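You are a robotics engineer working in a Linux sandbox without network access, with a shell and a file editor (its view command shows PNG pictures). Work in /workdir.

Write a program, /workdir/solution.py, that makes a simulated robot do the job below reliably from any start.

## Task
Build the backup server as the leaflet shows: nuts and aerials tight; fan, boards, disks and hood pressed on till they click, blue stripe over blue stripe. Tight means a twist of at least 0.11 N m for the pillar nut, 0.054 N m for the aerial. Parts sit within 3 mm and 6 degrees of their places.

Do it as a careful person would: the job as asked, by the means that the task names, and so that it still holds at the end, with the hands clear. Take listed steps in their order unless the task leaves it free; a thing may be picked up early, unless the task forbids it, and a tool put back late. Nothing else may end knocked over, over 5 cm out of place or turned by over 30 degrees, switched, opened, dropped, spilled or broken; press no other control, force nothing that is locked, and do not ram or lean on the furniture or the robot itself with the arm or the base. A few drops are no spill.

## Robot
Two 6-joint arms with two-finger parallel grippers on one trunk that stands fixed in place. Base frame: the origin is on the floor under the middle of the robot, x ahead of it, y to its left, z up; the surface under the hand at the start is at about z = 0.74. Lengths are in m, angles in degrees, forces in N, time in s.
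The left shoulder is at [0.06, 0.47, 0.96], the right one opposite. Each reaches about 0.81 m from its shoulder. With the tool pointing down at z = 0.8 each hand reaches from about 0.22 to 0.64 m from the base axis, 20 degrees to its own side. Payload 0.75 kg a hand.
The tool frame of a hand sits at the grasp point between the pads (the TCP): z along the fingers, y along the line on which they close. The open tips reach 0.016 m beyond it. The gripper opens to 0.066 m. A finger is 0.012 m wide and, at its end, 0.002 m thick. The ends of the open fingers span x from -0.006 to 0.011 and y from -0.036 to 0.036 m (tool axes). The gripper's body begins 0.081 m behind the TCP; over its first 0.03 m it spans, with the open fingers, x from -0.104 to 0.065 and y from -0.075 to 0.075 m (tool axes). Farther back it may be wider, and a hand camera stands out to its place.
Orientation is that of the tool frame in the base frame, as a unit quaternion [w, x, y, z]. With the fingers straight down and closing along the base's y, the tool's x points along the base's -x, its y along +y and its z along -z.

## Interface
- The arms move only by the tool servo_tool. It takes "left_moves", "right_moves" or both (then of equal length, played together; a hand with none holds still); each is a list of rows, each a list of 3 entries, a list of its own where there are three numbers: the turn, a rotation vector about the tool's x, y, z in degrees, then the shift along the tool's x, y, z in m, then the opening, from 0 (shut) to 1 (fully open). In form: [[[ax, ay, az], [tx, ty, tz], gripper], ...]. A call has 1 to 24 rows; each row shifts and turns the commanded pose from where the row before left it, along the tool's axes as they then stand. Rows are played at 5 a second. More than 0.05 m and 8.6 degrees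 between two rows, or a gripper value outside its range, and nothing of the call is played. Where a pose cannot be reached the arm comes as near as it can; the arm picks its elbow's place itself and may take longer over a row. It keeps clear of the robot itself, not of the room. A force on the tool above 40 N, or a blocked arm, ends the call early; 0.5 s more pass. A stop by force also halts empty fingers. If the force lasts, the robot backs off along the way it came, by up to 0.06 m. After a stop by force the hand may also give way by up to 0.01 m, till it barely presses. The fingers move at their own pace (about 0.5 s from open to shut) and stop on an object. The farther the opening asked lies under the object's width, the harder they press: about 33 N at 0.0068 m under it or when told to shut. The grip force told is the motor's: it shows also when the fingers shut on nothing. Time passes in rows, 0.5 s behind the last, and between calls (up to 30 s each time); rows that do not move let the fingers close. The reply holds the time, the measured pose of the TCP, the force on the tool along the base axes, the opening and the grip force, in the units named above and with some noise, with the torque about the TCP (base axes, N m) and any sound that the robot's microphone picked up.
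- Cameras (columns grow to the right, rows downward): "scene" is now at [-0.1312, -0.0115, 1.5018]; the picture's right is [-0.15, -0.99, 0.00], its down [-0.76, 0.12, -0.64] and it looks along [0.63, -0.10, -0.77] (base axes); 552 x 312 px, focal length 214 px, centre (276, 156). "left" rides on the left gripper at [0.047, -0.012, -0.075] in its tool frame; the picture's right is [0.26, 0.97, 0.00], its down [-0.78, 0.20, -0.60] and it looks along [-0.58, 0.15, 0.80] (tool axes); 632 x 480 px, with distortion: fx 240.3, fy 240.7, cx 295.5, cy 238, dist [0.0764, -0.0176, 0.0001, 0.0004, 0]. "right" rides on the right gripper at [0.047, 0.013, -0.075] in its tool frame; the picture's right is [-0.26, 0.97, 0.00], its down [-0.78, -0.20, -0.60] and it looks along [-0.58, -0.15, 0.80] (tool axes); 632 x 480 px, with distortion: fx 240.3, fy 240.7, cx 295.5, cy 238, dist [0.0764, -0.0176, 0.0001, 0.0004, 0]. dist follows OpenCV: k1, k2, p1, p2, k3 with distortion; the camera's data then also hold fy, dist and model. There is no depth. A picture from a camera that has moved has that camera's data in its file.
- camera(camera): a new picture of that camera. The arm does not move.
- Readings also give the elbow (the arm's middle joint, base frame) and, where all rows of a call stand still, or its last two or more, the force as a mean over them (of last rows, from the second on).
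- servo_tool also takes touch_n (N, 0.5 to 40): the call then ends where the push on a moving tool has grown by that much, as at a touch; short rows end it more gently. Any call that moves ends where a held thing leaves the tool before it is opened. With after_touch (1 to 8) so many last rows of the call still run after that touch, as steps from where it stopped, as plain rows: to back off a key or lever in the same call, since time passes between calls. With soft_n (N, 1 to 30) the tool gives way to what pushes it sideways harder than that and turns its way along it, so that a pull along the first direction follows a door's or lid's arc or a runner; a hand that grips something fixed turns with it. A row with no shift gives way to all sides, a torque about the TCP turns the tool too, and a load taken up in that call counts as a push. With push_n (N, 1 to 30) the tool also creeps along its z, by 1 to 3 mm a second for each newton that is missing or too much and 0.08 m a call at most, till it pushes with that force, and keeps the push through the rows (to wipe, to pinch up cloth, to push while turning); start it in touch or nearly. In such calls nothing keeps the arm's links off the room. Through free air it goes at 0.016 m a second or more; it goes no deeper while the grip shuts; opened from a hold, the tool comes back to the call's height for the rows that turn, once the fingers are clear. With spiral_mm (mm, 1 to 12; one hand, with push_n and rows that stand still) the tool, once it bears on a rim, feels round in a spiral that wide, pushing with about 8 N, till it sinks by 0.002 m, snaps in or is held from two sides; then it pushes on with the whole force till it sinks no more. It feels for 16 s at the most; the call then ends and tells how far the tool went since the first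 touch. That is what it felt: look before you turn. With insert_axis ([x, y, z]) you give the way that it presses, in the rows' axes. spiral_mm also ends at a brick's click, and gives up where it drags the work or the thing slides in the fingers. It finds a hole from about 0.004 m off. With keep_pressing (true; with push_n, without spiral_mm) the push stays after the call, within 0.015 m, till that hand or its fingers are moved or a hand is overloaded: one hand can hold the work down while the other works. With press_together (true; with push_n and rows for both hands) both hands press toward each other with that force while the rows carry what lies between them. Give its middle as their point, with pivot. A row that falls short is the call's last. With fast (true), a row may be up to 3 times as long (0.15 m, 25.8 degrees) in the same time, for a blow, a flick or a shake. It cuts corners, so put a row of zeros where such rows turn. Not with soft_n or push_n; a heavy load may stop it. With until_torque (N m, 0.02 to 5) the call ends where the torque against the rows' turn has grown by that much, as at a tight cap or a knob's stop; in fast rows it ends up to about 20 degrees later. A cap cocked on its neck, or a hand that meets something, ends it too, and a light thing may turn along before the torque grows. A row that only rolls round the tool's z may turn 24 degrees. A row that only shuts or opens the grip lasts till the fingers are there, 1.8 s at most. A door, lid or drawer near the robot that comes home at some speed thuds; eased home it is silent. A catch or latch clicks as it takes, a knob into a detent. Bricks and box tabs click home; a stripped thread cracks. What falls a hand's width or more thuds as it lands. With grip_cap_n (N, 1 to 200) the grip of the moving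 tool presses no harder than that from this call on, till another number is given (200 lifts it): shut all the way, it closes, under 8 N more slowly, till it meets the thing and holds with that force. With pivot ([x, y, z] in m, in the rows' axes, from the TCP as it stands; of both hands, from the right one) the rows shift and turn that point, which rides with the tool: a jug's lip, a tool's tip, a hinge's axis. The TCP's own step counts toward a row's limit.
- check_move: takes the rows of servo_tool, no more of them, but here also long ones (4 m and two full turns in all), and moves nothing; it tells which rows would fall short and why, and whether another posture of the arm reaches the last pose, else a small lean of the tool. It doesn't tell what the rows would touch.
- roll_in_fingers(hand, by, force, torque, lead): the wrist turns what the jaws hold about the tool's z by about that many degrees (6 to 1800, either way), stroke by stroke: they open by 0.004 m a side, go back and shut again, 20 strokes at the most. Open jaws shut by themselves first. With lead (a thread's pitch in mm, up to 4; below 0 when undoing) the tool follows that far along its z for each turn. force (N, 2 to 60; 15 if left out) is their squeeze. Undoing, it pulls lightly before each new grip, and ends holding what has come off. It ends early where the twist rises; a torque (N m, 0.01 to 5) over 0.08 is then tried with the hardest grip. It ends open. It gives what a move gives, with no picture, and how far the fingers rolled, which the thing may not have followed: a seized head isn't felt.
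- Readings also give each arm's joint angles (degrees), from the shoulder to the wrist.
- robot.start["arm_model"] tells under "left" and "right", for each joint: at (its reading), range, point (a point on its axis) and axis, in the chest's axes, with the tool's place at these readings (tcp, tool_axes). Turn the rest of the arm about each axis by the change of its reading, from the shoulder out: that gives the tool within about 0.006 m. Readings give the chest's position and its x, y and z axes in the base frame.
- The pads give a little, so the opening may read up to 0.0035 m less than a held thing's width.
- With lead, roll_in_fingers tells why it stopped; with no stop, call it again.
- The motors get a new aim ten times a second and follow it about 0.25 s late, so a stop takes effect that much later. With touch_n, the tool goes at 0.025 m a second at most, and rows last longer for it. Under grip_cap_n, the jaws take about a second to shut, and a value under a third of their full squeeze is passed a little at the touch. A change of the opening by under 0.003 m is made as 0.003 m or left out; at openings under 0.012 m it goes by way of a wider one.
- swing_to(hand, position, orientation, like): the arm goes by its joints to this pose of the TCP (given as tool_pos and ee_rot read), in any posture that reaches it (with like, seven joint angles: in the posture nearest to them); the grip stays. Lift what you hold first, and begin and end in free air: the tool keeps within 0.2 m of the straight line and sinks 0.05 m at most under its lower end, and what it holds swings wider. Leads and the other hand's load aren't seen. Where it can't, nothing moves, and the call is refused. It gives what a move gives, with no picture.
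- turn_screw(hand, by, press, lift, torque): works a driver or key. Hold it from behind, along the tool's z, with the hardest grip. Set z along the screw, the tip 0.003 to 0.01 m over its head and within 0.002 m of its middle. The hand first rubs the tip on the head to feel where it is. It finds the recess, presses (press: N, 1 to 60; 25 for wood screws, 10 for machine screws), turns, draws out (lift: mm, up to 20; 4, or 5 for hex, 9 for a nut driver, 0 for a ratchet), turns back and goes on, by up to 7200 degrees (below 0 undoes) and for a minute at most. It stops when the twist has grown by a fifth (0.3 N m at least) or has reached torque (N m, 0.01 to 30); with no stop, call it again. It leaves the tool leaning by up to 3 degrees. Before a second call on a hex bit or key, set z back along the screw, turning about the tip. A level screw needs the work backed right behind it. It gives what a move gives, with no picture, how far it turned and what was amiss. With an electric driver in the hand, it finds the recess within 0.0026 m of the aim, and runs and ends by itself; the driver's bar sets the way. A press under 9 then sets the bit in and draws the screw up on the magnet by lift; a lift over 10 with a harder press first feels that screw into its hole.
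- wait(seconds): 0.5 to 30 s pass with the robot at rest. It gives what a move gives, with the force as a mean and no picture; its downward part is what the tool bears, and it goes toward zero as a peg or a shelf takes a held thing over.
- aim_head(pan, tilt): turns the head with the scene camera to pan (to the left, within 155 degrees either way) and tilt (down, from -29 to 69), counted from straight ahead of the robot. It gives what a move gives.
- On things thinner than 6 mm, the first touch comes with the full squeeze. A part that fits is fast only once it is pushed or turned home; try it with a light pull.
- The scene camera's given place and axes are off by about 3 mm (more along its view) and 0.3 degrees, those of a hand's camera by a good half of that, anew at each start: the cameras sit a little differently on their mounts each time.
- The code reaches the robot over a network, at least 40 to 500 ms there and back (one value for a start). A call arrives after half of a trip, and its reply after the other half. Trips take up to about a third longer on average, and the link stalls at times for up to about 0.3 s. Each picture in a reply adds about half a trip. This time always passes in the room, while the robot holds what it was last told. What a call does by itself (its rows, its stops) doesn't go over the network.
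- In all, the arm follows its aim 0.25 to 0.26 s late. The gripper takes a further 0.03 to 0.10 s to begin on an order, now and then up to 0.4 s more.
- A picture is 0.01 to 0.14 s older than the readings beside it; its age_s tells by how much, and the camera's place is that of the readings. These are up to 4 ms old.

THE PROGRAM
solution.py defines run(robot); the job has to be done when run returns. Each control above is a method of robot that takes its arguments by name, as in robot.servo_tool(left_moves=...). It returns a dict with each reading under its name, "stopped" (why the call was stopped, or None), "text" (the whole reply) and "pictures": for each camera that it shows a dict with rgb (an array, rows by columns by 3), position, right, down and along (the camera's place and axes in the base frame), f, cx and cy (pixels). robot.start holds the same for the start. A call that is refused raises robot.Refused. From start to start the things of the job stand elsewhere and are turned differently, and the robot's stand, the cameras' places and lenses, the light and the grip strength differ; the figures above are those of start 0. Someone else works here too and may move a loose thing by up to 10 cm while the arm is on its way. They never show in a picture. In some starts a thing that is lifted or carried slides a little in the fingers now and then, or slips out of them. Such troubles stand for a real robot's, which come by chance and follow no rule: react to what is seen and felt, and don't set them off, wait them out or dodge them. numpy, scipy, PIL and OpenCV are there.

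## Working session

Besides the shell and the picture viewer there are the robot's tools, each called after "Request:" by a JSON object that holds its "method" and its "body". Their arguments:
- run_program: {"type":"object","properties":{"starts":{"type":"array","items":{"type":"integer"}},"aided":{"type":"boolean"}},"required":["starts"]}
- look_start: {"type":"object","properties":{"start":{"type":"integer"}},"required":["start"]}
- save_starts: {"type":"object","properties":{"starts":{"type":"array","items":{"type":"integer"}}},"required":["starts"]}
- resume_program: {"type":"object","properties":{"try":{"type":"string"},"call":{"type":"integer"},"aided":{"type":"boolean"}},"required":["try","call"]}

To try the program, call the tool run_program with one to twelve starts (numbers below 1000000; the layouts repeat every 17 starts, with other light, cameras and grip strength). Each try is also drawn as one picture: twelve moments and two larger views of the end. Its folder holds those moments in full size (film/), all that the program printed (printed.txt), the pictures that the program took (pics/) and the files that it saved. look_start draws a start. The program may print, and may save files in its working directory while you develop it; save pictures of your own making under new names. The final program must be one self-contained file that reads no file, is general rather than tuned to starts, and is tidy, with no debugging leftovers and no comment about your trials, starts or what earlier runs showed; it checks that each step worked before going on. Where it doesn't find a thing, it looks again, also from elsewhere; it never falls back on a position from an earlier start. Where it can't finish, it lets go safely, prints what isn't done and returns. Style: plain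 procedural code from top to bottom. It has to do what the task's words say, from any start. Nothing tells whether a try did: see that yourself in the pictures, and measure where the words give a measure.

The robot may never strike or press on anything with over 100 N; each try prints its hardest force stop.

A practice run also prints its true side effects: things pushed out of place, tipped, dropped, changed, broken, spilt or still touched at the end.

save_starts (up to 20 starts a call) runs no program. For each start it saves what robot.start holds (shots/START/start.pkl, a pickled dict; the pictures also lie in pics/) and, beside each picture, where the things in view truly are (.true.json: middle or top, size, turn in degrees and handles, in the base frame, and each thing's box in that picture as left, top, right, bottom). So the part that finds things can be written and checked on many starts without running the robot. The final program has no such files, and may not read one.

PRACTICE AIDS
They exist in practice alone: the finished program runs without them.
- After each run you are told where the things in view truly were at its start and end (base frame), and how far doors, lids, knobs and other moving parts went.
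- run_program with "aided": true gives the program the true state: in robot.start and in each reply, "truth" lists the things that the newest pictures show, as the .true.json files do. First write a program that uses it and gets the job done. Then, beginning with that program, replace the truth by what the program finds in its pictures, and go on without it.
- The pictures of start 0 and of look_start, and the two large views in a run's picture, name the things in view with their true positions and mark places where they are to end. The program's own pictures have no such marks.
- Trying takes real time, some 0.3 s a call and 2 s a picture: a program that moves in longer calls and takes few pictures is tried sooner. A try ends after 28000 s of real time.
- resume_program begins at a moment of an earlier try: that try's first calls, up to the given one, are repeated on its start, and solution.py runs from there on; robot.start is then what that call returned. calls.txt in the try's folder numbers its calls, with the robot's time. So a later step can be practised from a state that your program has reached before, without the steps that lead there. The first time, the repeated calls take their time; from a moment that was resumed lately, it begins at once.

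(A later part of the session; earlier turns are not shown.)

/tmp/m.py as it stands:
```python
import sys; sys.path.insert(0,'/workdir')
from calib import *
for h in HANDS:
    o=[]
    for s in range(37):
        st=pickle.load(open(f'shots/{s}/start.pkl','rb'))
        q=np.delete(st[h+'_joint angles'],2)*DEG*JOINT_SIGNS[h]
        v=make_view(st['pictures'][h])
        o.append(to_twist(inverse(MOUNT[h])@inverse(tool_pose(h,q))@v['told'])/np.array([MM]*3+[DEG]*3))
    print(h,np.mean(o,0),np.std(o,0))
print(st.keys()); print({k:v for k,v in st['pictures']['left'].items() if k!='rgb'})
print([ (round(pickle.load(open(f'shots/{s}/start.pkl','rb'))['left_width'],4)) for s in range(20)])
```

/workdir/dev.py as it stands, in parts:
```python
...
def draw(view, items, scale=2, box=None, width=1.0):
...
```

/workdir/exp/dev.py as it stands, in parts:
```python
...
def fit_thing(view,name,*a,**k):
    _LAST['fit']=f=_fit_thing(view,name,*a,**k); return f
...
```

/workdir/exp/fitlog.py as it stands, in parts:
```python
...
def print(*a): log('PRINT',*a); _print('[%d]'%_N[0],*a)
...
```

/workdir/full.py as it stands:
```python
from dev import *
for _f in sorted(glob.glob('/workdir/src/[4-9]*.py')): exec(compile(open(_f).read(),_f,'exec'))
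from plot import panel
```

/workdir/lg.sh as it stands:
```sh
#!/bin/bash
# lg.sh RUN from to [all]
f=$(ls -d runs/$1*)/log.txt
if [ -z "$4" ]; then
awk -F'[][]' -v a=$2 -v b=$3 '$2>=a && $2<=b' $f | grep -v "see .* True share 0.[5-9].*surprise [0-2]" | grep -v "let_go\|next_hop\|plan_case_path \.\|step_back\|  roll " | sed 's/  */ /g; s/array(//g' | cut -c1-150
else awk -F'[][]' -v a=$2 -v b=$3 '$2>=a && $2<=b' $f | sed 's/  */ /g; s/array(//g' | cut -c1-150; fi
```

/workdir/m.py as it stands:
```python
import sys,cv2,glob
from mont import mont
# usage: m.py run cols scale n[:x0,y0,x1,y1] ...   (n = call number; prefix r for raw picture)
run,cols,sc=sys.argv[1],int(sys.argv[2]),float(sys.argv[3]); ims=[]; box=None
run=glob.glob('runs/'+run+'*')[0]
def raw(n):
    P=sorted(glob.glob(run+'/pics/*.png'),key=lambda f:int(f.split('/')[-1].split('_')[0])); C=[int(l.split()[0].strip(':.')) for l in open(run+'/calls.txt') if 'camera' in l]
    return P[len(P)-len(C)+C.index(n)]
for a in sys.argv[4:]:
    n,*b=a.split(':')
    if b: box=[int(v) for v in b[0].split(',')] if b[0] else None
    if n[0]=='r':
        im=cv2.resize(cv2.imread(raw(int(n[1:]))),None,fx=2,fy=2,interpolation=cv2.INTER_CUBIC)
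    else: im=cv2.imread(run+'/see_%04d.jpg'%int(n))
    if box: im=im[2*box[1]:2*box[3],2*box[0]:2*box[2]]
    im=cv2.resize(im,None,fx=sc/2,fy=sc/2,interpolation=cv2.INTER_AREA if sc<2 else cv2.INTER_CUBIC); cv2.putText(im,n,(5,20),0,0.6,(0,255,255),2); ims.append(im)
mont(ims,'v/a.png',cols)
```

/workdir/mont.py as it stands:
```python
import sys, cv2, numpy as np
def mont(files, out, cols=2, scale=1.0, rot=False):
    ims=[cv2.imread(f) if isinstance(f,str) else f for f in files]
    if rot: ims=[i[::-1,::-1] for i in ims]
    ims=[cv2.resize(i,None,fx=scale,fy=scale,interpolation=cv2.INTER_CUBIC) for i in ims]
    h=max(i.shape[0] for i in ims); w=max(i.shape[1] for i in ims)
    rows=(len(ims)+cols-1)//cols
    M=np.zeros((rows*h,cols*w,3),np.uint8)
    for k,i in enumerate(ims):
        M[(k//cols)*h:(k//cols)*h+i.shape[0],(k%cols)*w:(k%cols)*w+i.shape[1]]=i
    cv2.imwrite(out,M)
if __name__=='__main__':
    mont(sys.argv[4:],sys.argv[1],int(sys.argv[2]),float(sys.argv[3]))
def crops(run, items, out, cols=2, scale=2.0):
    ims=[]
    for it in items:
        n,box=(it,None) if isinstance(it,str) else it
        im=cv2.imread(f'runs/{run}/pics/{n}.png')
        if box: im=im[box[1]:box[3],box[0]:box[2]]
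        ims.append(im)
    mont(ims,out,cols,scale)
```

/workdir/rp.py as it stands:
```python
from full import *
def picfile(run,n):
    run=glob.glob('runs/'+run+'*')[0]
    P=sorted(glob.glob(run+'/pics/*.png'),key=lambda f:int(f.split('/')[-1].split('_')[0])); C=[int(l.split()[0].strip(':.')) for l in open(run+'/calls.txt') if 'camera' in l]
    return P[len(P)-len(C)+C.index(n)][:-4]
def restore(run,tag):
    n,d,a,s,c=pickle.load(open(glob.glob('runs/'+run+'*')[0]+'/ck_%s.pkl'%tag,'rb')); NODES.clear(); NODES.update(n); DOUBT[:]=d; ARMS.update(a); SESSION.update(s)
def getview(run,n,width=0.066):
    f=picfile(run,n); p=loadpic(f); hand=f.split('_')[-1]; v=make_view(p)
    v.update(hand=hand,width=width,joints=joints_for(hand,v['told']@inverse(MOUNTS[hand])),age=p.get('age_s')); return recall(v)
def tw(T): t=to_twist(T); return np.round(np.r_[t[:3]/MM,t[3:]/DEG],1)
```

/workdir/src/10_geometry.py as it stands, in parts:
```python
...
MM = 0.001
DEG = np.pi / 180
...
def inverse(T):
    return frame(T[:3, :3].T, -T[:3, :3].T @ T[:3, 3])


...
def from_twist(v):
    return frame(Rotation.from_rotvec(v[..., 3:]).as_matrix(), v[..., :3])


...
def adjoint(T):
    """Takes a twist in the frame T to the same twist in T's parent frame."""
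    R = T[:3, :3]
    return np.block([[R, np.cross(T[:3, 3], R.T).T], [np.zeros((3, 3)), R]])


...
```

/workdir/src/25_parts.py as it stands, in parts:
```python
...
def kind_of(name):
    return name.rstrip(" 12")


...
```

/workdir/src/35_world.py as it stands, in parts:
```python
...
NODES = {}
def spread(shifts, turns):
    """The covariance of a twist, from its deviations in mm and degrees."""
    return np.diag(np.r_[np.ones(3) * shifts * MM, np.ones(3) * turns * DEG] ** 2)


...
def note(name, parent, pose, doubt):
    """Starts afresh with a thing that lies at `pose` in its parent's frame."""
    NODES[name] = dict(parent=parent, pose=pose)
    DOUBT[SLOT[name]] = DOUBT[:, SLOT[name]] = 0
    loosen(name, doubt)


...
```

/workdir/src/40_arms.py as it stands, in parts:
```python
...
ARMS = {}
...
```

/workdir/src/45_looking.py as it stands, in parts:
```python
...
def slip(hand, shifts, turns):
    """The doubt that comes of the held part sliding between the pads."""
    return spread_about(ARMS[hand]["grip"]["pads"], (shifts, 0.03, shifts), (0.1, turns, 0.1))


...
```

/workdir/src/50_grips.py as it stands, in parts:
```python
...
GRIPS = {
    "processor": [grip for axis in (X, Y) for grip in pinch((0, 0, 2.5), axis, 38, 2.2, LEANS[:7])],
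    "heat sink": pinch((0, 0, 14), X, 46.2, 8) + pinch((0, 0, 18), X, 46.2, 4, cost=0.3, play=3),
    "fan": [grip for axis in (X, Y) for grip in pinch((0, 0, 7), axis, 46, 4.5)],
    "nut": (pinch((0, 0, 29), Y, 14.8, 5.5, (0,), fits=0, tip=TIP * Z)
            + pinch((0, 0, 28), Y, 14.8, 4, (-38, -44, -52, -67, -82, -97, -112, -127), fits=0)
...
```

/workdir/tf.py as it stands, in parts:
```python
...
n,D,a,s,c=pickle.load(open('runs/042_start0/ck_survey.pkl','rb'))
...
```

View /workdir/v/a.png

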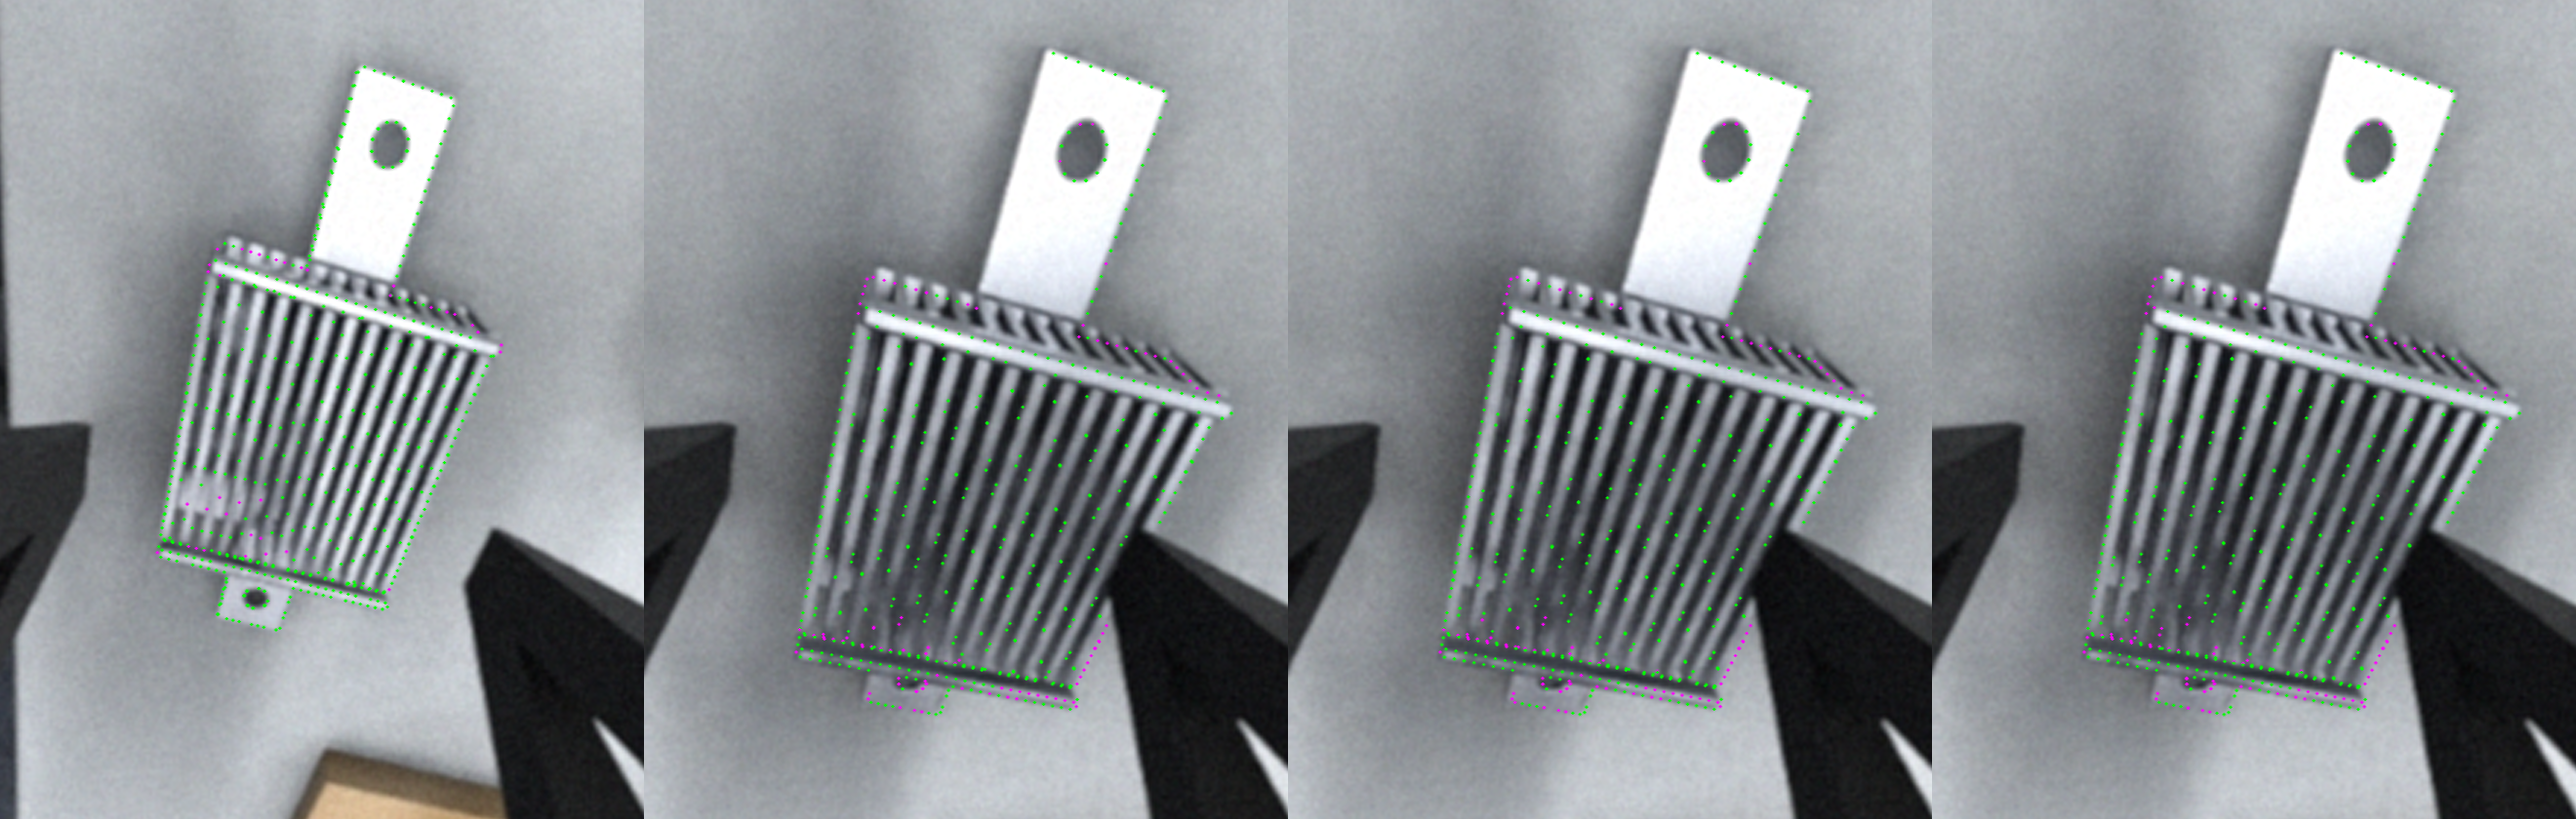

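```bash
cd /workdir && ./lg.sh 042_start2 485 760 | cut -c1-140 | grep -v "take_again" | head -130
```

```text
[485] BUILT wireless card True calls 37 real 98 true [0.41, 0.033, 0.769] yaw 26.0 tilt 2 est-true [ 1. 1. -0.]
[485] CHECKPOINT done wireless card call 485
[485] pick left memory 1 [489 293 754 -84 0] lean 0 w 4
[493] pick done 12s ('F [ 5.1 -2.3 -0.2] T [ 0.06 0.02 -0.01] w 3.1 sq 30', [ 0.2, -0. , -0.5, 0. , 0.1, -0. ]))
[495] line_up left [-79 0 12 0 0] 0.0101
[502] line_up done 21s [ 0.2 -0. -0.5 0. 0.1 -0. ]
[503] push to 4.1 2N -> [ 0.6 -0.2 8. ] [ 0.1 0.1 -0.1] F [-3.2 4.3 9.4] T [0.17 0.13 0.06] w 3.1 sq 30
[505] push to 4.1 2N -> [0.5 0.2 7. ] [-0.3 -0. -0.1] F [0.4 0.3 9.2] T [ 0.05 0.07 -0.04] w 3.1 sq 29
[509] see case True share 0.47 n 347 surprise 1.6 [ 2.2 1.8 1.5 0.3 -0.3 -0.3]
[509] see memory 1 False share 0.30 n 117 surprise 1.4 [ 0.8 0.5 -3.5 -0.5 -0.1 0.1]
[510] WATCH memory 1 [ 0.4 0.4 9.4 0.1 0.1 -0.4] -> [-0.2 -0.2 10. 0.1 0.1 -0.1]
[511] push to 4.1 2N -> [-0.2 -0.3 6.9] [-0.3 -0. -0.2] F [ 1.7 -1.1 10.2] T [ 0.08 0.09 -0.04] w 3.1 sq 30
[513] push to 4.1 2N -> [-0.2 -0.2 7.4] [-0.1 0.1 0.1] F [ 0.1 1.1 10.2] T [ 0.1 0.07 -0.05] w 3.1 sq 30
[515] push to 4.1 2N -> [-0.1 -0.2 6.1] [-0.4 -0.1 -0.2] F [ 2.6 -2. 12.3] T [0.11 0.04 0.03] w 3.1 sq 30
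[517] push to 4.1 2N -> [-0.2 0.1 7.7] [ 0. 0.1 -0.1] F [-4.4 3.5 9.6] T [0.09 0.13 0.06] w 3.1 sq 29
[521] see case True share 0.47 n 352 surprise 1.0 [ 1.5 1.3 0.8 0.2 -0.2 -0. ]
[521] see memory 1 False share 0.31 n 117 surprise 1.4 [-0.3 0.2 -3.8 -0.7 0.3 0.1]
[522] WATCH memory 1 [-0.3 0.3 9.1 0.1 0.1 -0.2] -> [-1.1 -2.3 13.4 -0.2 0.1 -0.2]
[523] push to 4.1 2N -> [-0.7 -0.9 6.1] [-0.3 0.3 0.1] F [-3.6 2.1 9.3] T [-0.22 -0.07 -0.09] w 3.1 sq 30
[525] push to 4.1 2N -> [-0.5 -0.5 7.7] [ 0.2 0.1 -0.2] F [-5. 6.7 10.6] T [0.11 0.15 0. ] w 3.1 sq 30
[527] push to 4.1 2N -> [-0.6 -0. 7.5] [-0.4 0.1 0. ] F [-0.9 -1.1 11.2] T [0.08 0.09 0.02] w 3.1 sq 30
[529] push to 4.1 2N -> [-0.7 -0.4 6.5] [-0.2 -0. 0. ] F [ 3.4 -3.3 11.1] T [0.05 0.07 0.07] w 3.1 sq 30
[533] see case True share 0.47 n 355 surprise 0.9 [ 1.2 0.8 0.6 -0.1 -0. 0.1]
[533] see memory 1 False share 0.27 n 93 surprise 0.9 [ 0.4 0.5 -2.4 0.6 -0. -0. ]
[534] WATCH memory 1 [-0.6 -0.1 10.5 0. 0.3 0.1] -> [ 2.9 -2.4 14.1 -0.4 -0. 0.3]
[535] push to 4.1 2N -> [ 2.4 -1.3 10.1] [-0.8 -0.1 -0.1] F [ 2.2 -2. 15.1] T [0.3 0.21 0.04] w 3.1 sq 30
[537] push to 4.1 2N -> [ 1.5 -0. 10.5] [-1. -0.2 -0.1] F [ 4.4 -4.5 1.2] T [ 0.04 0.03 -0.07] w 3.1 sq 30
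[538] PRINT Setback with the memory 1: the memory 1 does not go in
[539] line_up left [-79 0 12 0 0] 0.0101
[545] line_up done 13s [ 0.2 -0. -0.5 0. 0.1 -0. ]
[546] push to 4.1 2N -> [ 0.5 -0.5 7.6] [-0.2 -0. -0.4] F [-5. 6. 9.6] T [0.07 0.08 0.08] w 3.1 sq 30
[548] push to 4.1 2N -> [ 0.6 -0.4 7.5] [-0.5 -0.1 0. ] F [ 0.3 -0.8 11.2] T [ 0.11 0.06 -0.03] w 3.1 sq 30
[552] see case True share 0.45 n 365 surprise 0.7 [ 1. 0.9 0.4 0.1 -0.1 -0. ]
[552] see memory 1 False share 0.27 n 106 surprise 1.1 [ 0.4 0.7 -3.3 0.8 -0.1 0.1]
[553] WATCH memory 1 [ 0.3 -0.3 9.4 -0.2 -0.2 -0.2] -> [-0.1 -0.6 9.6 -0. -0.2 -0.2]
[554] push to 4.1 2N -> [ 0.2 -0.5 6.4] [-0.2 -0.1 -0.2] F [-1. -0.7 9.7] T [ 0.15 0.12 -0.02] w 3.1 sq 30
[556] push to 4.1 2N -> [ 0. -0.2 7.6] [-0.6 -0. 0.1] F [ 0.7 -0.8 8.1] T [ 0.1 0.06 -0.01] w 3.1 sq 30
[558] push to 4.1 2N -> [-0.1 -0.3 6.5] [-0.2 -0.2 -0.2] F [ 1. -0.7 10.2] T [0.14 0.08 0.02] w 3.1 sq 30
[560] push to 4.1 2N -> [-0.1 -0.2 7.1] [-0.2 0. -0.1] F [-2.4 2.3 9. ] T [-0.05 -0.01 -0.02] w 3.1 sq 30
[564] see case True share 0.47 n 355 surprise 0.6 [ 0.8 0.8 0.5 0.1 -0.1 -0.1]
[564] see memory 1 False share 0.34 n 103 surprise 0.8 [ 0.2 0.6 -2.2 1.4 0.1 0. ]
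[565] WATCH memory 1 [ 1. -1. 11.2 -0.1 -0.1 -0.3] -> [ 0.3 -2.7 13.8 -0.4 -0.2 -0.2]
[566] push to 4.1 2N -> [-0. -0.6 7.5] [-0.6 0.2 0.2] F [-2. 0.2 9.3] T [0.07 0.05 0.02] w 3.1 sq 30
[568] push to 4.1 2N -> [-0.5 -0.5 6.6] [-0.3 0.1 0.2] F [-1.4 3.9 7.3] T [-0.09 -0.04 -0.06] w 3.1 sq 30
[570] push to 4.1 2N -> [ 0.3 -0.8 6.4] [-0.5 0.1 0. ] F [ 0. -2.9 10.3] T [0.07 0.16 0.02] w 3.1 sq 30
[572] push to 4.1 2N -> [-0.1 -0.6 7.3] [-0.5 -0.1 -0.1] F [ 2.1 -1.2 9.6] T [ 0.05 0.05 -0.04] w 3.1 sq 30
[576] see case True share 0.46 n 381 surprise 0.6 [ 0.6 0. 0.4 0.1 -0.1 -0.2]
[576] see memory 1 False share 0.32 n 111 surprise 1.2 [ 0.7 0.7 -3.1 0.3 -0.1 0.1]
[577] WATCH memory 1 [-0.1 -0.5 9.5 -0. -0.1 -0.2] -> [-0.2 -0.8 9.5 0.1 0.1 -0.2]
[578] push to 4.1 2N -> [ 0. -0.8 7.5] [-0.4 -0.1 -0.1] F [ 3.3 -4.5 5.5] T [0.11 0.14 0.04] w 3.1 sq 30
[580] push to 4.1 2N -> [-0.1 -0.5 8.5] [-1.1 -0.1 -0.2] F [ 0.7 -5.3 -0.3] T [-0.16 -0.11 0.02] w 3.1 sq 30
[581] PRINT Setback with the memory 1: the memory 1 does not go in
[582] plan_case_path done 2s 
[582] slide_case .
[582] PRINT Setback with the memory 1: the case is out of reach
[582] line_up left [-79 0 12 0 0] 0.0101
[587] line_up done 12s [ 0.2 -0. -0.5 0. 0.1 -0. ]
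[588] push to 4.1 2N -> [ 0.2 -0.6 7.1] [-0.3 -0. -0. ] F [-1.5 2.7 8.5] T [-0.07 -0.01 0.07] w 3.1 sq 30
[590] push to 4.1 2N -> [ 0.6 -0.3 6.9] [-0.3 -0.1 -0.2] F [-1. 0.4 11.3] T [ 0.15 0.08 -0.09] w 3.1 sq 30
[594] see case True share 0.46 n 362 surprise 0.7 [ 1.1 0.7 0.4 0.1 -0.1 0.1]
[594] see memory 1 False share 0.36 n 106 surprise 0.9 [ 0. 0.1 -2.5 0.3 0.2 0. ]
[595] WATCH memory 1 [ 0.7 -1.1 11.8 0.1 -0. -0.1] -> [ 0.7 -3.4 15. -0.3 -0.1 -0.2]
[596] push to 4.1 2N -> [ 0.3 -2.2 7.2] [-0.7 -0.1 -0.3] F [ 0.7 -1.1 9.3] T [-0.17 -0.01 -0.01] w 3.1 sq 30
[598] push to 4.1 2N -> [ 0.4 -0.4 6.2] [-0.5 -0. 0.3] F [-0.7 -2.2 7.6] T [0.07 0.11 0.08] w 3.1 sq 30
[600] push to 4.1 2N -> [ 0.3 -1.5 6.8] [-0.6 -0.1 -0.2] F [ 1. -1.2 8.5] T [0.08 0.12 0.07] w 3.1 sq 30
[602] push to 4.1 2N -> [ 0.4 -1.2 7. ] [-0.6 0. -0.1] F [-1.5 -0.2 7.8] T [ 0.05 0.06 -0.03] w 3.1 sq 30
[606] see case True share 0.48 n 366 surprise 1.1 [ 0.7 -0.9 0.5 -0.1 -0.1 0.5]
[606] see memory 1 False share 0.30 n 113 surprise 1.2 [-0.4 0.9 -3.2 0.4 0.2 -0.2]
[607] WATCH memory 1 [ 1.1 -2.6 12.2 -0.2 -0. 0. ] -> [ 1.3 -4. 15.1 -0.6 -0.1 -0.5]
[608] push to 4.1 2N -> [ 0. -1.1 5.6] [-0.5 -0.1 -0. ] F [ 1.6 -3.1 8.9] T [ 0. 0.06 -0.04] w 3.1 sq 30
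[609] push to 0.6 3N -> [ 0.2 -1.3 5.3] [ 0.1 -0. -0.2] F [-6.7 6.9 11.5] T [ 0.14 0.12 -0.05] w 3.1 sq 30
[610] push to 0.3 3N -> [ 0.4 -1.5 4.6] [-0.1 0. -0.1] F [-0.8 1.3 13.8] T [ 0.2 0.1 -0.04] w 3.1 sq 30
[611] push to 0.0 3N -> [ 0.4 -1.5 4.5] [-0.1 0. -0. ] F [-3.3 3.6 14.6] T [0.21 0.12 0.01] w 3.1 sq 30
[612] push to 0.0 5N -> [ 0.4 -1.5 4.3] [ 0. 0. -0.] F [-1.2 2. 16.3] T [ 0.11 0.19 -0.02] w 3.1 sq 31
[613] push to 0.0 8N -> [ 0.3 -1.6 3.2] [-0. 0. -0.] F [-3.2 3.3 17.7] T [ 0.29 0.16 -0.01] w 3.1 sq 30
[614] push to 0.0 9N -> [ 0.3 -1.7 3.2] [-0. -0.1 -0.1] F [-0.3 0.4 17.6] T [0.41 0.24 0. ] w 3.1 sq 30
[615] <servo_tool> None ['heard: snap']
[615] push to 0.0 14N -> [ 0. -2.9 0.7] [-0.4 0.1 -0.1] F [ 0.1 -2.5 19.2] T [ 0.25 0.14 -0.05] w 3.1 sq 30
[619] BUILT memory 1 True calls 134 real 499 true [0.377, 0.076, 0.767] yaw 26.0 tilt 0 est-true [2. 3. 1.]
[619] CHECKPOINT done memory 1 call 619
[619] pick left memory 2 [493 249 753 -84 0] lean 0 w 4
[631] pick done 13s ('F [ 2.8 -0.8 0.6] T [-0.03 -0.05 0.06] w 3.1 sq 30', [ 2.9, -0. , 1.5, 0. , 0.2, -0. ]))
[633] line_up left [13 0 12 0 0] 0.0101
[642] line_up done 24s [ 2.9 -0. 1.5 0. 0.2 -0. ]
[643] push to 4.1 2N -> [-0. 0.6 4.6] [ 0.4 0.1 -0.3] F [-5.1 5. 9.5] T [-0.07 -0.02 -0.02] w 3.1 sq 30
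[644] push to 0.0 3N -> [0.1 0.5 3.1] [ 0.2 0.1 -0. ] F [-3.7 2.8 13. ] T [-0.02 0.07 -0.07] w 3.1 sq 30
[645] push to 0.0 3N -> [0.1 0.5 2.9] [-0. -0. -0.] F [-2.4 1.7 13.4] T [0. 0.11 0. ] w 3.1 sq 30
[646] push to 0.0 3N -> [0.3 0.6 2.2] [ 0. -0. 0.] F [ 0.8 -1. 13.6] T [-0.01 0.13 0.01] w 3.1 sq 30
[647] <servo_tool> None ['heard: snap']
[647] push to 0.0 9N -> [ 0.2 0.6 -1. ] [-0.1 0. -0.1] F [ 3.6 -3.6 15.8] T [0.12 0.19 0.03] w 3.1 sq 31
[651] BUILT memory 2 True calls 32 real 66 true [0.46, 0.117, 0.767] yaw 26.0 tilt 1 est-true [2. 2. 1.]
[651] CHECKPOINT done memory 2 call 651
[651] pick left disk 1 [605 305 753 -84 0] lean 0 w 10
[655] see card holder True share 0.48 n 263 surprise 1.2 [ 0.3 -0.7 -0.4 0. 0.3 0.1]
[655] see disk 1 True share 0.46 n 120 surprise 1.5 [ 0.1 0.2 -0.6 -0.2 0.3 0.5]
[657] see card holder False share 0.33 n 238 surprise 1.4 [-0.1 -0.3 -0. 0.1 0.3 0. ]
[657] see disk 1 True share 0.51 n 142 surprise 3.2 [-1.4 0. -0.2 0.2 1.1 0.1]
[663] pick done 21s ('F [ 7.8 -2.5 -0.3] T [ 0.03 -0.07 -0.03] w 8.8 sq 30', [ 4.1, 0. , 2. , -0. , 0.5, 0. ]))
[665] line_up left [45 0 12 0 0] 0.0201
[674] line_up done 24s [ 4.1 0. 2. -0. 0.5 0. ]
[675] push to 14.1 2N -> [ 0.4 1.5 11.5] [0.1 0. 0.1] F [-0.9 0.9 7.9] T [-0.21 -0.04 0. ] w 8.8 sq 30
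[676] push to 6.5 3N -> [1.2 7.7 3.8] [0.9 0.5 0.1] F [-5.4 5. 11.4] T [-0.14 0.03 -0.11] w 8.8 sq 30
[677] push to 0.0 3N -> [3.2 1.5 3.2] [ 0. -0. 0.] F [-9.6 9.6 9.8] T [-0.07 0.11 -0.25] w 8.8 sq 30
[678] push to 0.0 3N -> [2.4 1.5 3.5] [-0.5 -0.3 -0.1] F [ 6.8 -3.2 0.3] T [ 0.17 0.04 -0.13] w 8.8 sq 30
[679] push to 0.0 5N -> [2.7 1.8 3.1] [ 0.1 -0.1 -0.1] F [-8.1 7.3 11.3] T [-0.14 0.1 -0.21] w 8.8 sq 30
[680] push to 0.0 8N -> [2.6 1.2 3.1] [-0.5 -0.4 -0.2] F [ 4.6 -2.7 12.8] T [ 0.19 0.09 -0.16] w 8.8 sq 29
[681] push to 0.0 9N -> [2.6 1.9 2.9] [ 0.2 -0. -0.1] F [-7.4 7.9 15.5] T [-0.18 -0.07 -0.18] w 8.8 sq 30
[682] push to 0.0 14N -> [2.2 1. 3.1] [-0.7 -0.5 -0.2] F [ 7.9 -4.5 10.1] T [ 0.2 0.04 -0.19] w 8.8 sq 30
[683] push to 0.0 19N -> [2.4 1.7 2.6] [ 0.3 -0. -0.2] F [-5. 6.5 24.3] T [ 0.01 0.04 -0.21] w 8.8 sq 30
[684] push to 0.0 24N -> [2.3 1. 2.9] [-0.6 -0.4 -0.2] F [ 6.3 -3.8 16.1] T [ 0.12 -0.04 -0.13] w 8.8 sq 30
[685] push to 0.0 29N -> [2.4 1.4 2.6] [ 0.1 0. -0.1] F [-1.2 3.8 31.6] T [ 0.06 0.07 -0.14] w 8.8 sq 30
[686] push to 0.0 33N -> [2.4 0.8 2.6] [-0.6 -0.4 -0.1] F [ 7.4 -4.1 27.5] T [-0.01 0.01 -0.16] w 8.8 sq 30
[686] PRINT Setback with the disk 1: the disk 1 does not go down
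[687] line_up left [45 0 12 0 0] 0.0201
[689] see case True share 0.42 n 480 surprise 4.1 [ 2. -0.6 -0.1 -0. -0.1 -1.2]
[691] see case True share 0.37 n 535 surprise 1.3 [ 0. -0.5 0. 0. 0.2 -0. ]
[695] line_up done 14s [ 4.1 0. 2. -0. 0.5 0. ]
[696] push to 14.1 2N -> [-0.1 3.8 5.6] [ 0.7 0.2 -0.2] F [-2.8 2.1 2.3] T [-0.08 -0.15 -0.03] w 8.8 sq 30
[697] push to 0.6 3N -> [-0.2 2.9 3. ] [-0.4 -0.1 -0.1] F [ 7.8 -6.7 -0.2] T [ 0.05 0.03 -0.07] w 8.8 sq 30
[698] push to 0.0 3N -> [1. 3.2 2.7] [ 0.1 -0. -0.2] F [-3.1 3.4 13.4] T [-0.04 0.33 -0.04] w 8.8 sq 30
[699] push to 0.0 3N -> [-0.3 3.4 3.6] [-0.4 -0.2 -0.2] F [-2. 2.8 -2.6] T [-0.14 -0.22 0.01] w 8.8 sq 30
[700] push to 0.0 5N -> [0.7 3.4 2.6] [ 0.2 0. -0.3] F [-8. 5.9 13. ] T [ 0.01 0.15 -0.01] w 8.8 sq 30
[701] push to 0.0 8N -> [0.8 3.1 3.1] [-0.8 -0.5 -0.2] F [ 8.3 -6.5 4.6] T [ 0.18 0.04 -0.06] w 8.8 sq 30
[702] push to 0.0 9N -> [0.9 3.2 2.4] [-0. -0.1 -0.2] F [-2.4 2.3 16.7] T [ 0.12 0.28 -0.05] w 8.8 sq 30
[703] push to 0.0 14N -> [0.8 2.9 2.3] [-0.4 -0.3 -0.2] F [ 1.2 0.5 23.4] T [ 0.05 0.07 -0.04] w 8.8 sq 30
[704] push to 0.0 19N -> [0.9 3.1 2.2] [-0.1 0.1 -0.2] F [-5.8 6.3 23.9] T [-0.04 0.01 -0.14] w 8.8 sq 30
[705] push to 0.0 24N -> [0. 2.4 2.6] [-0.7 -0.4 -0.2] F [ 3.8 -2. 15.7] T [ 0.07 -0.13 -0.07] w 8.8 sq 30
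[706] push to 0.0 29N -> [0.3 2.8 1.9] [-0.1 0.4 0. ] F [-6.3 4.7 31.8] T [-0.03 0.09 -0.11] w 8.8 sq 30
[707] push to 0.0 33N -> [0.3 2.5 1.9] [-0.7 -0.3 -0.1] F [ 9.1 -6.6 25. ] T [-0.15 -0.02 0.02] w 8.8 sq 30
[711] see case True share 0.43 n 559 surprise 0.9 [ 0.3 -0. 0.1 0. -0. -0.1]
```

```bash
cd /workdir && rm -f v/a.png; python3 m.py 042_start2 3 0.9 499:60,0,600,400 509 521 671 689 711
```

```text
[ WARN:0@0.032] global loadsave.cpp:275 findDecoder imread_('runs/042_start2/see_0499.jpg'): can't open/read file: check file path/integrity
Traceback (most recent call last):
  File "/workdir/m.py", line 15, in <module>
    if box: im=im[2*box[1]:2*box[3],2*box[0]:2*box[2]]
               ~~^^^^^^^^^^^^^^^^^^^^^^^^^^^^^^^^^^^^^
TypeError: 'NoneType' object is not subscriptable
```

```bash
cd /workdir && grep camera runs/042_start2/calls.txt | awk '($1>494 && $1<512) || ($1>660 && $1<725) {printf "%s ", $1}'
```

```text
495 498 500 509 665 668 670 689 691 711 715 717 722 
```

```bash
cd /workdir && python3 m.py 042_start2 3 1.2 500:100,0,560,400 509 521 670 689 711
```

```text
(no output)
```

View /workdir/v/a.png

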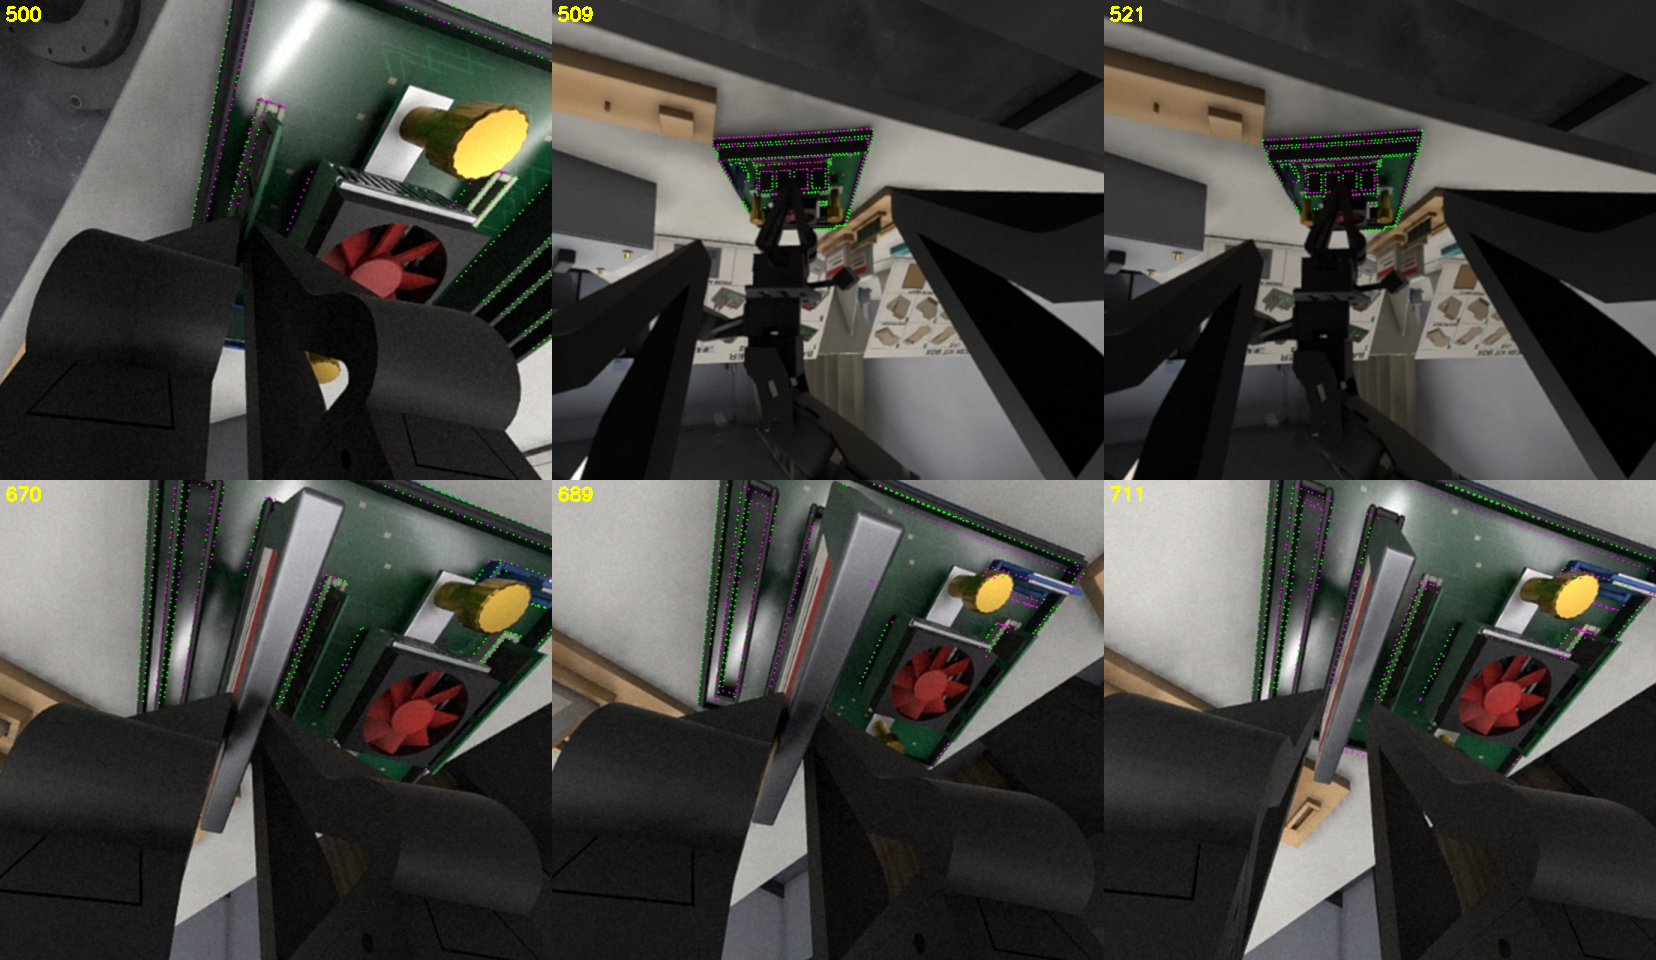

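```bash
cd /workdir && grep camera runs/042_start2/calls.txt | awk '($1>448 && $1<480) || ($1>625 && $1<645) || ($1>955 && $1<1040) {printf "%s ", $1}'; python3 m.py 042_start2 7 1.8 r495:230,0,370,330 r500 r633 r665 r670 r689 r691
```

```text
452 454 459 463 465 477 633 636 638 959 965 968 970 972 974 977 979 981 986 988 996 999 1001 1022 1037 
```

View /workdir/v/a.png

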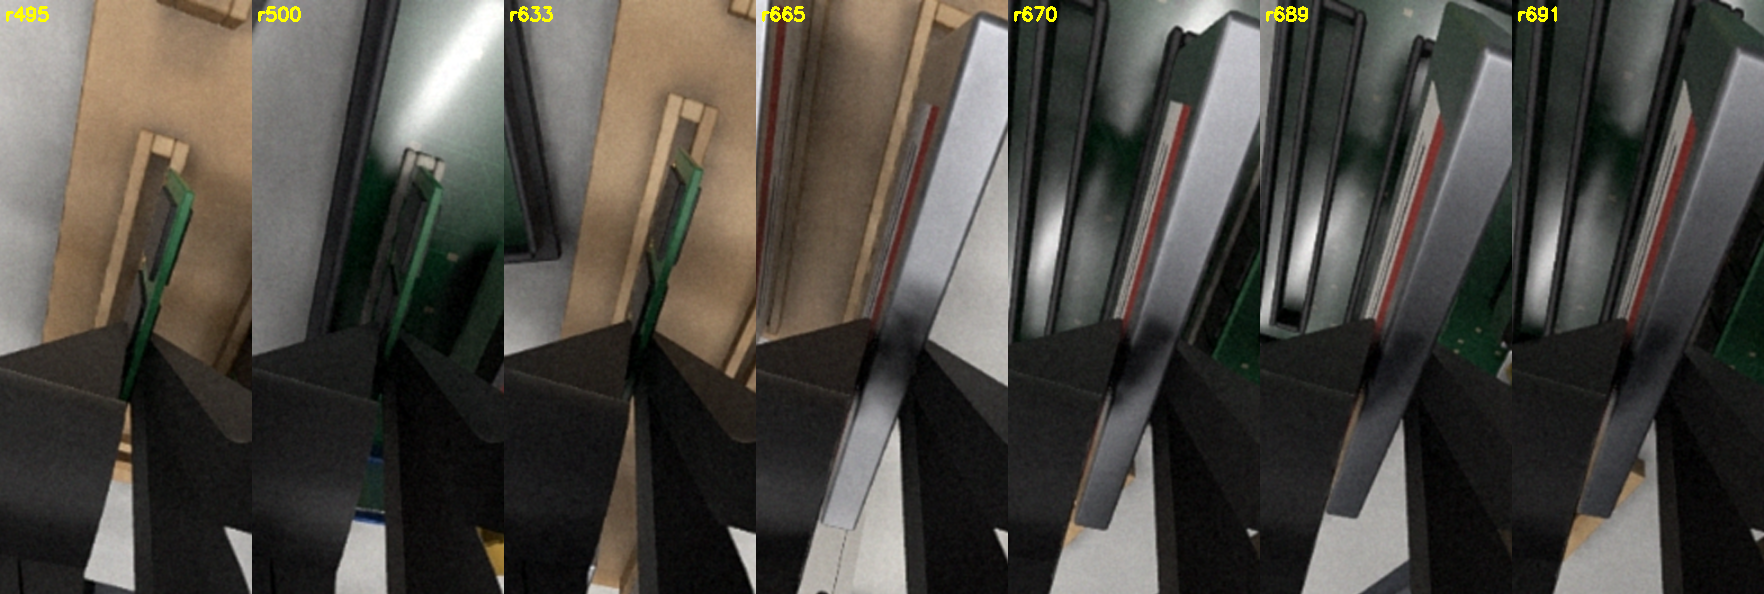

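```bash
cd /workdir && cat > t4.py <<'E'
from rp import *
import sys
def held_fit(run,tag,name,n,width,off=np.zeros(6),pri=(4,6),grip=None):
    restore(run,tag); v=getview(run,n,width); hand=v['hand']
    out=[]
    for g in GRIPS[kind_of(name)][:2]:
        ARMS[hand]['grip']=g
        note(name,hand,from_twist(off)@inverse(g['pose']),spread(0.1,0.2))
        f=fit_thing(v,name,slip(hand,*pri))
        if f:
            P=NODES[hand+' camera']['pose']@f['pose']; C=np.linalg.inv(f['told']+f['trust']); A=adjoint(inverse(g['pads'])); C=A@C@A.T
            rel=tw(inverse(g['pads'])@g['pose']@P@g['pads'])
            out.append((f,rel,np.sqrt(np.diag(C))[[0,2,4]]/[MM,MM,DEG]))
        break
    f,rel,sd=out[0]; print(run,name,n,'share %.2f n %d'%(f['share'],len(f['edges']['points'])),rel[[0,2,4]],rel[[1,3,5]],'sd',sd.round(2))
    return draw(v,[(f['edges'],f['pose'])],3,(240,0,390,330))
if __name__=='__main__':
    ims=[held_fit('042_start2','done_fan','memory 1',n,0.0031) for n in (495,498,500)]
    ims+=[held_fit('042_start2','done_fan','memory 2',n,0.0031) for n in (633,636,638)][:0]
    ims+=[held_fit('042_start2','done_memory_2','disk 1',n,0.0088) for n in (665,668,670,689,691)][::2]
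    mont([cv2.resize(i,None,fx=0.7,fy=0.7,interpolation=cv2.INTER_AREA) for i in ims],'v/a.png',6)
E
python3 t4.py
```

```text
042_start2 memory 1 495 share 0.38 n 72 [-0.7  0.1 -0.3] [ 0.  -0.1  0.1] sd [0.16 0.92 0.55]
042_start2 memory 1 498 share 0.45 n 74 [-0.6  2.6 -0.5] [ 0.  0. -0.] sd [0.14 0.97 0.48]
042_start2 memory 1 500 share 0.49 n 72 [-0.5  2.7 -0.3] [ 0.  0. -0.] sd [0.21 0.97 0.66]
042_start2 memory 2 633 share 0.41 n 85 [2.7 3.9 4.1] [-0.1  0.1  0.1] sd [0.18 0.84 0.85]
042_start2 memory 2 636 share 0.38 n 83 [2.2 3.3 1.6] [-0.  0.  0.] sd [0.16 0.88 0.48]
042_start2 memory 2 638 share 0.39 n 80 [2.5 2.4 0.7] [0. 0. 0.] sd [0.13 0.85 0.44]
042_start2 disk 1 665 share 0.50 n 144 [ 3.6  3.8 -0.2] [0.4 0.1 0.6] sd [0.08 0.48 0.38]
042_start2 disk 1 668 share 0.37 n 131 [ 2.4 -6.7  1.9] [ 0.  -0.1 -0.1] sd [0.09 0.85 0.25]
042_start2 disk 1 670 share 0.45 n 126 [ 1.9 -9.2 -0.8] [-0.2 -1.   0.3] sd [0.15 0.66 1.2 ]
042_start2 disk 1 689 share 0.41 n 129 [ 0.6 -1.6  1.9] [0.4 0.1 0.6] sd [0.09 0.64 0.44]
042_start2 disk 1 691 share 0.50 n 108 [ 0.7 -1.6  2.7] [ 0.3 -0.   0.6] sd [0.09 0.83 0.4 ]
```

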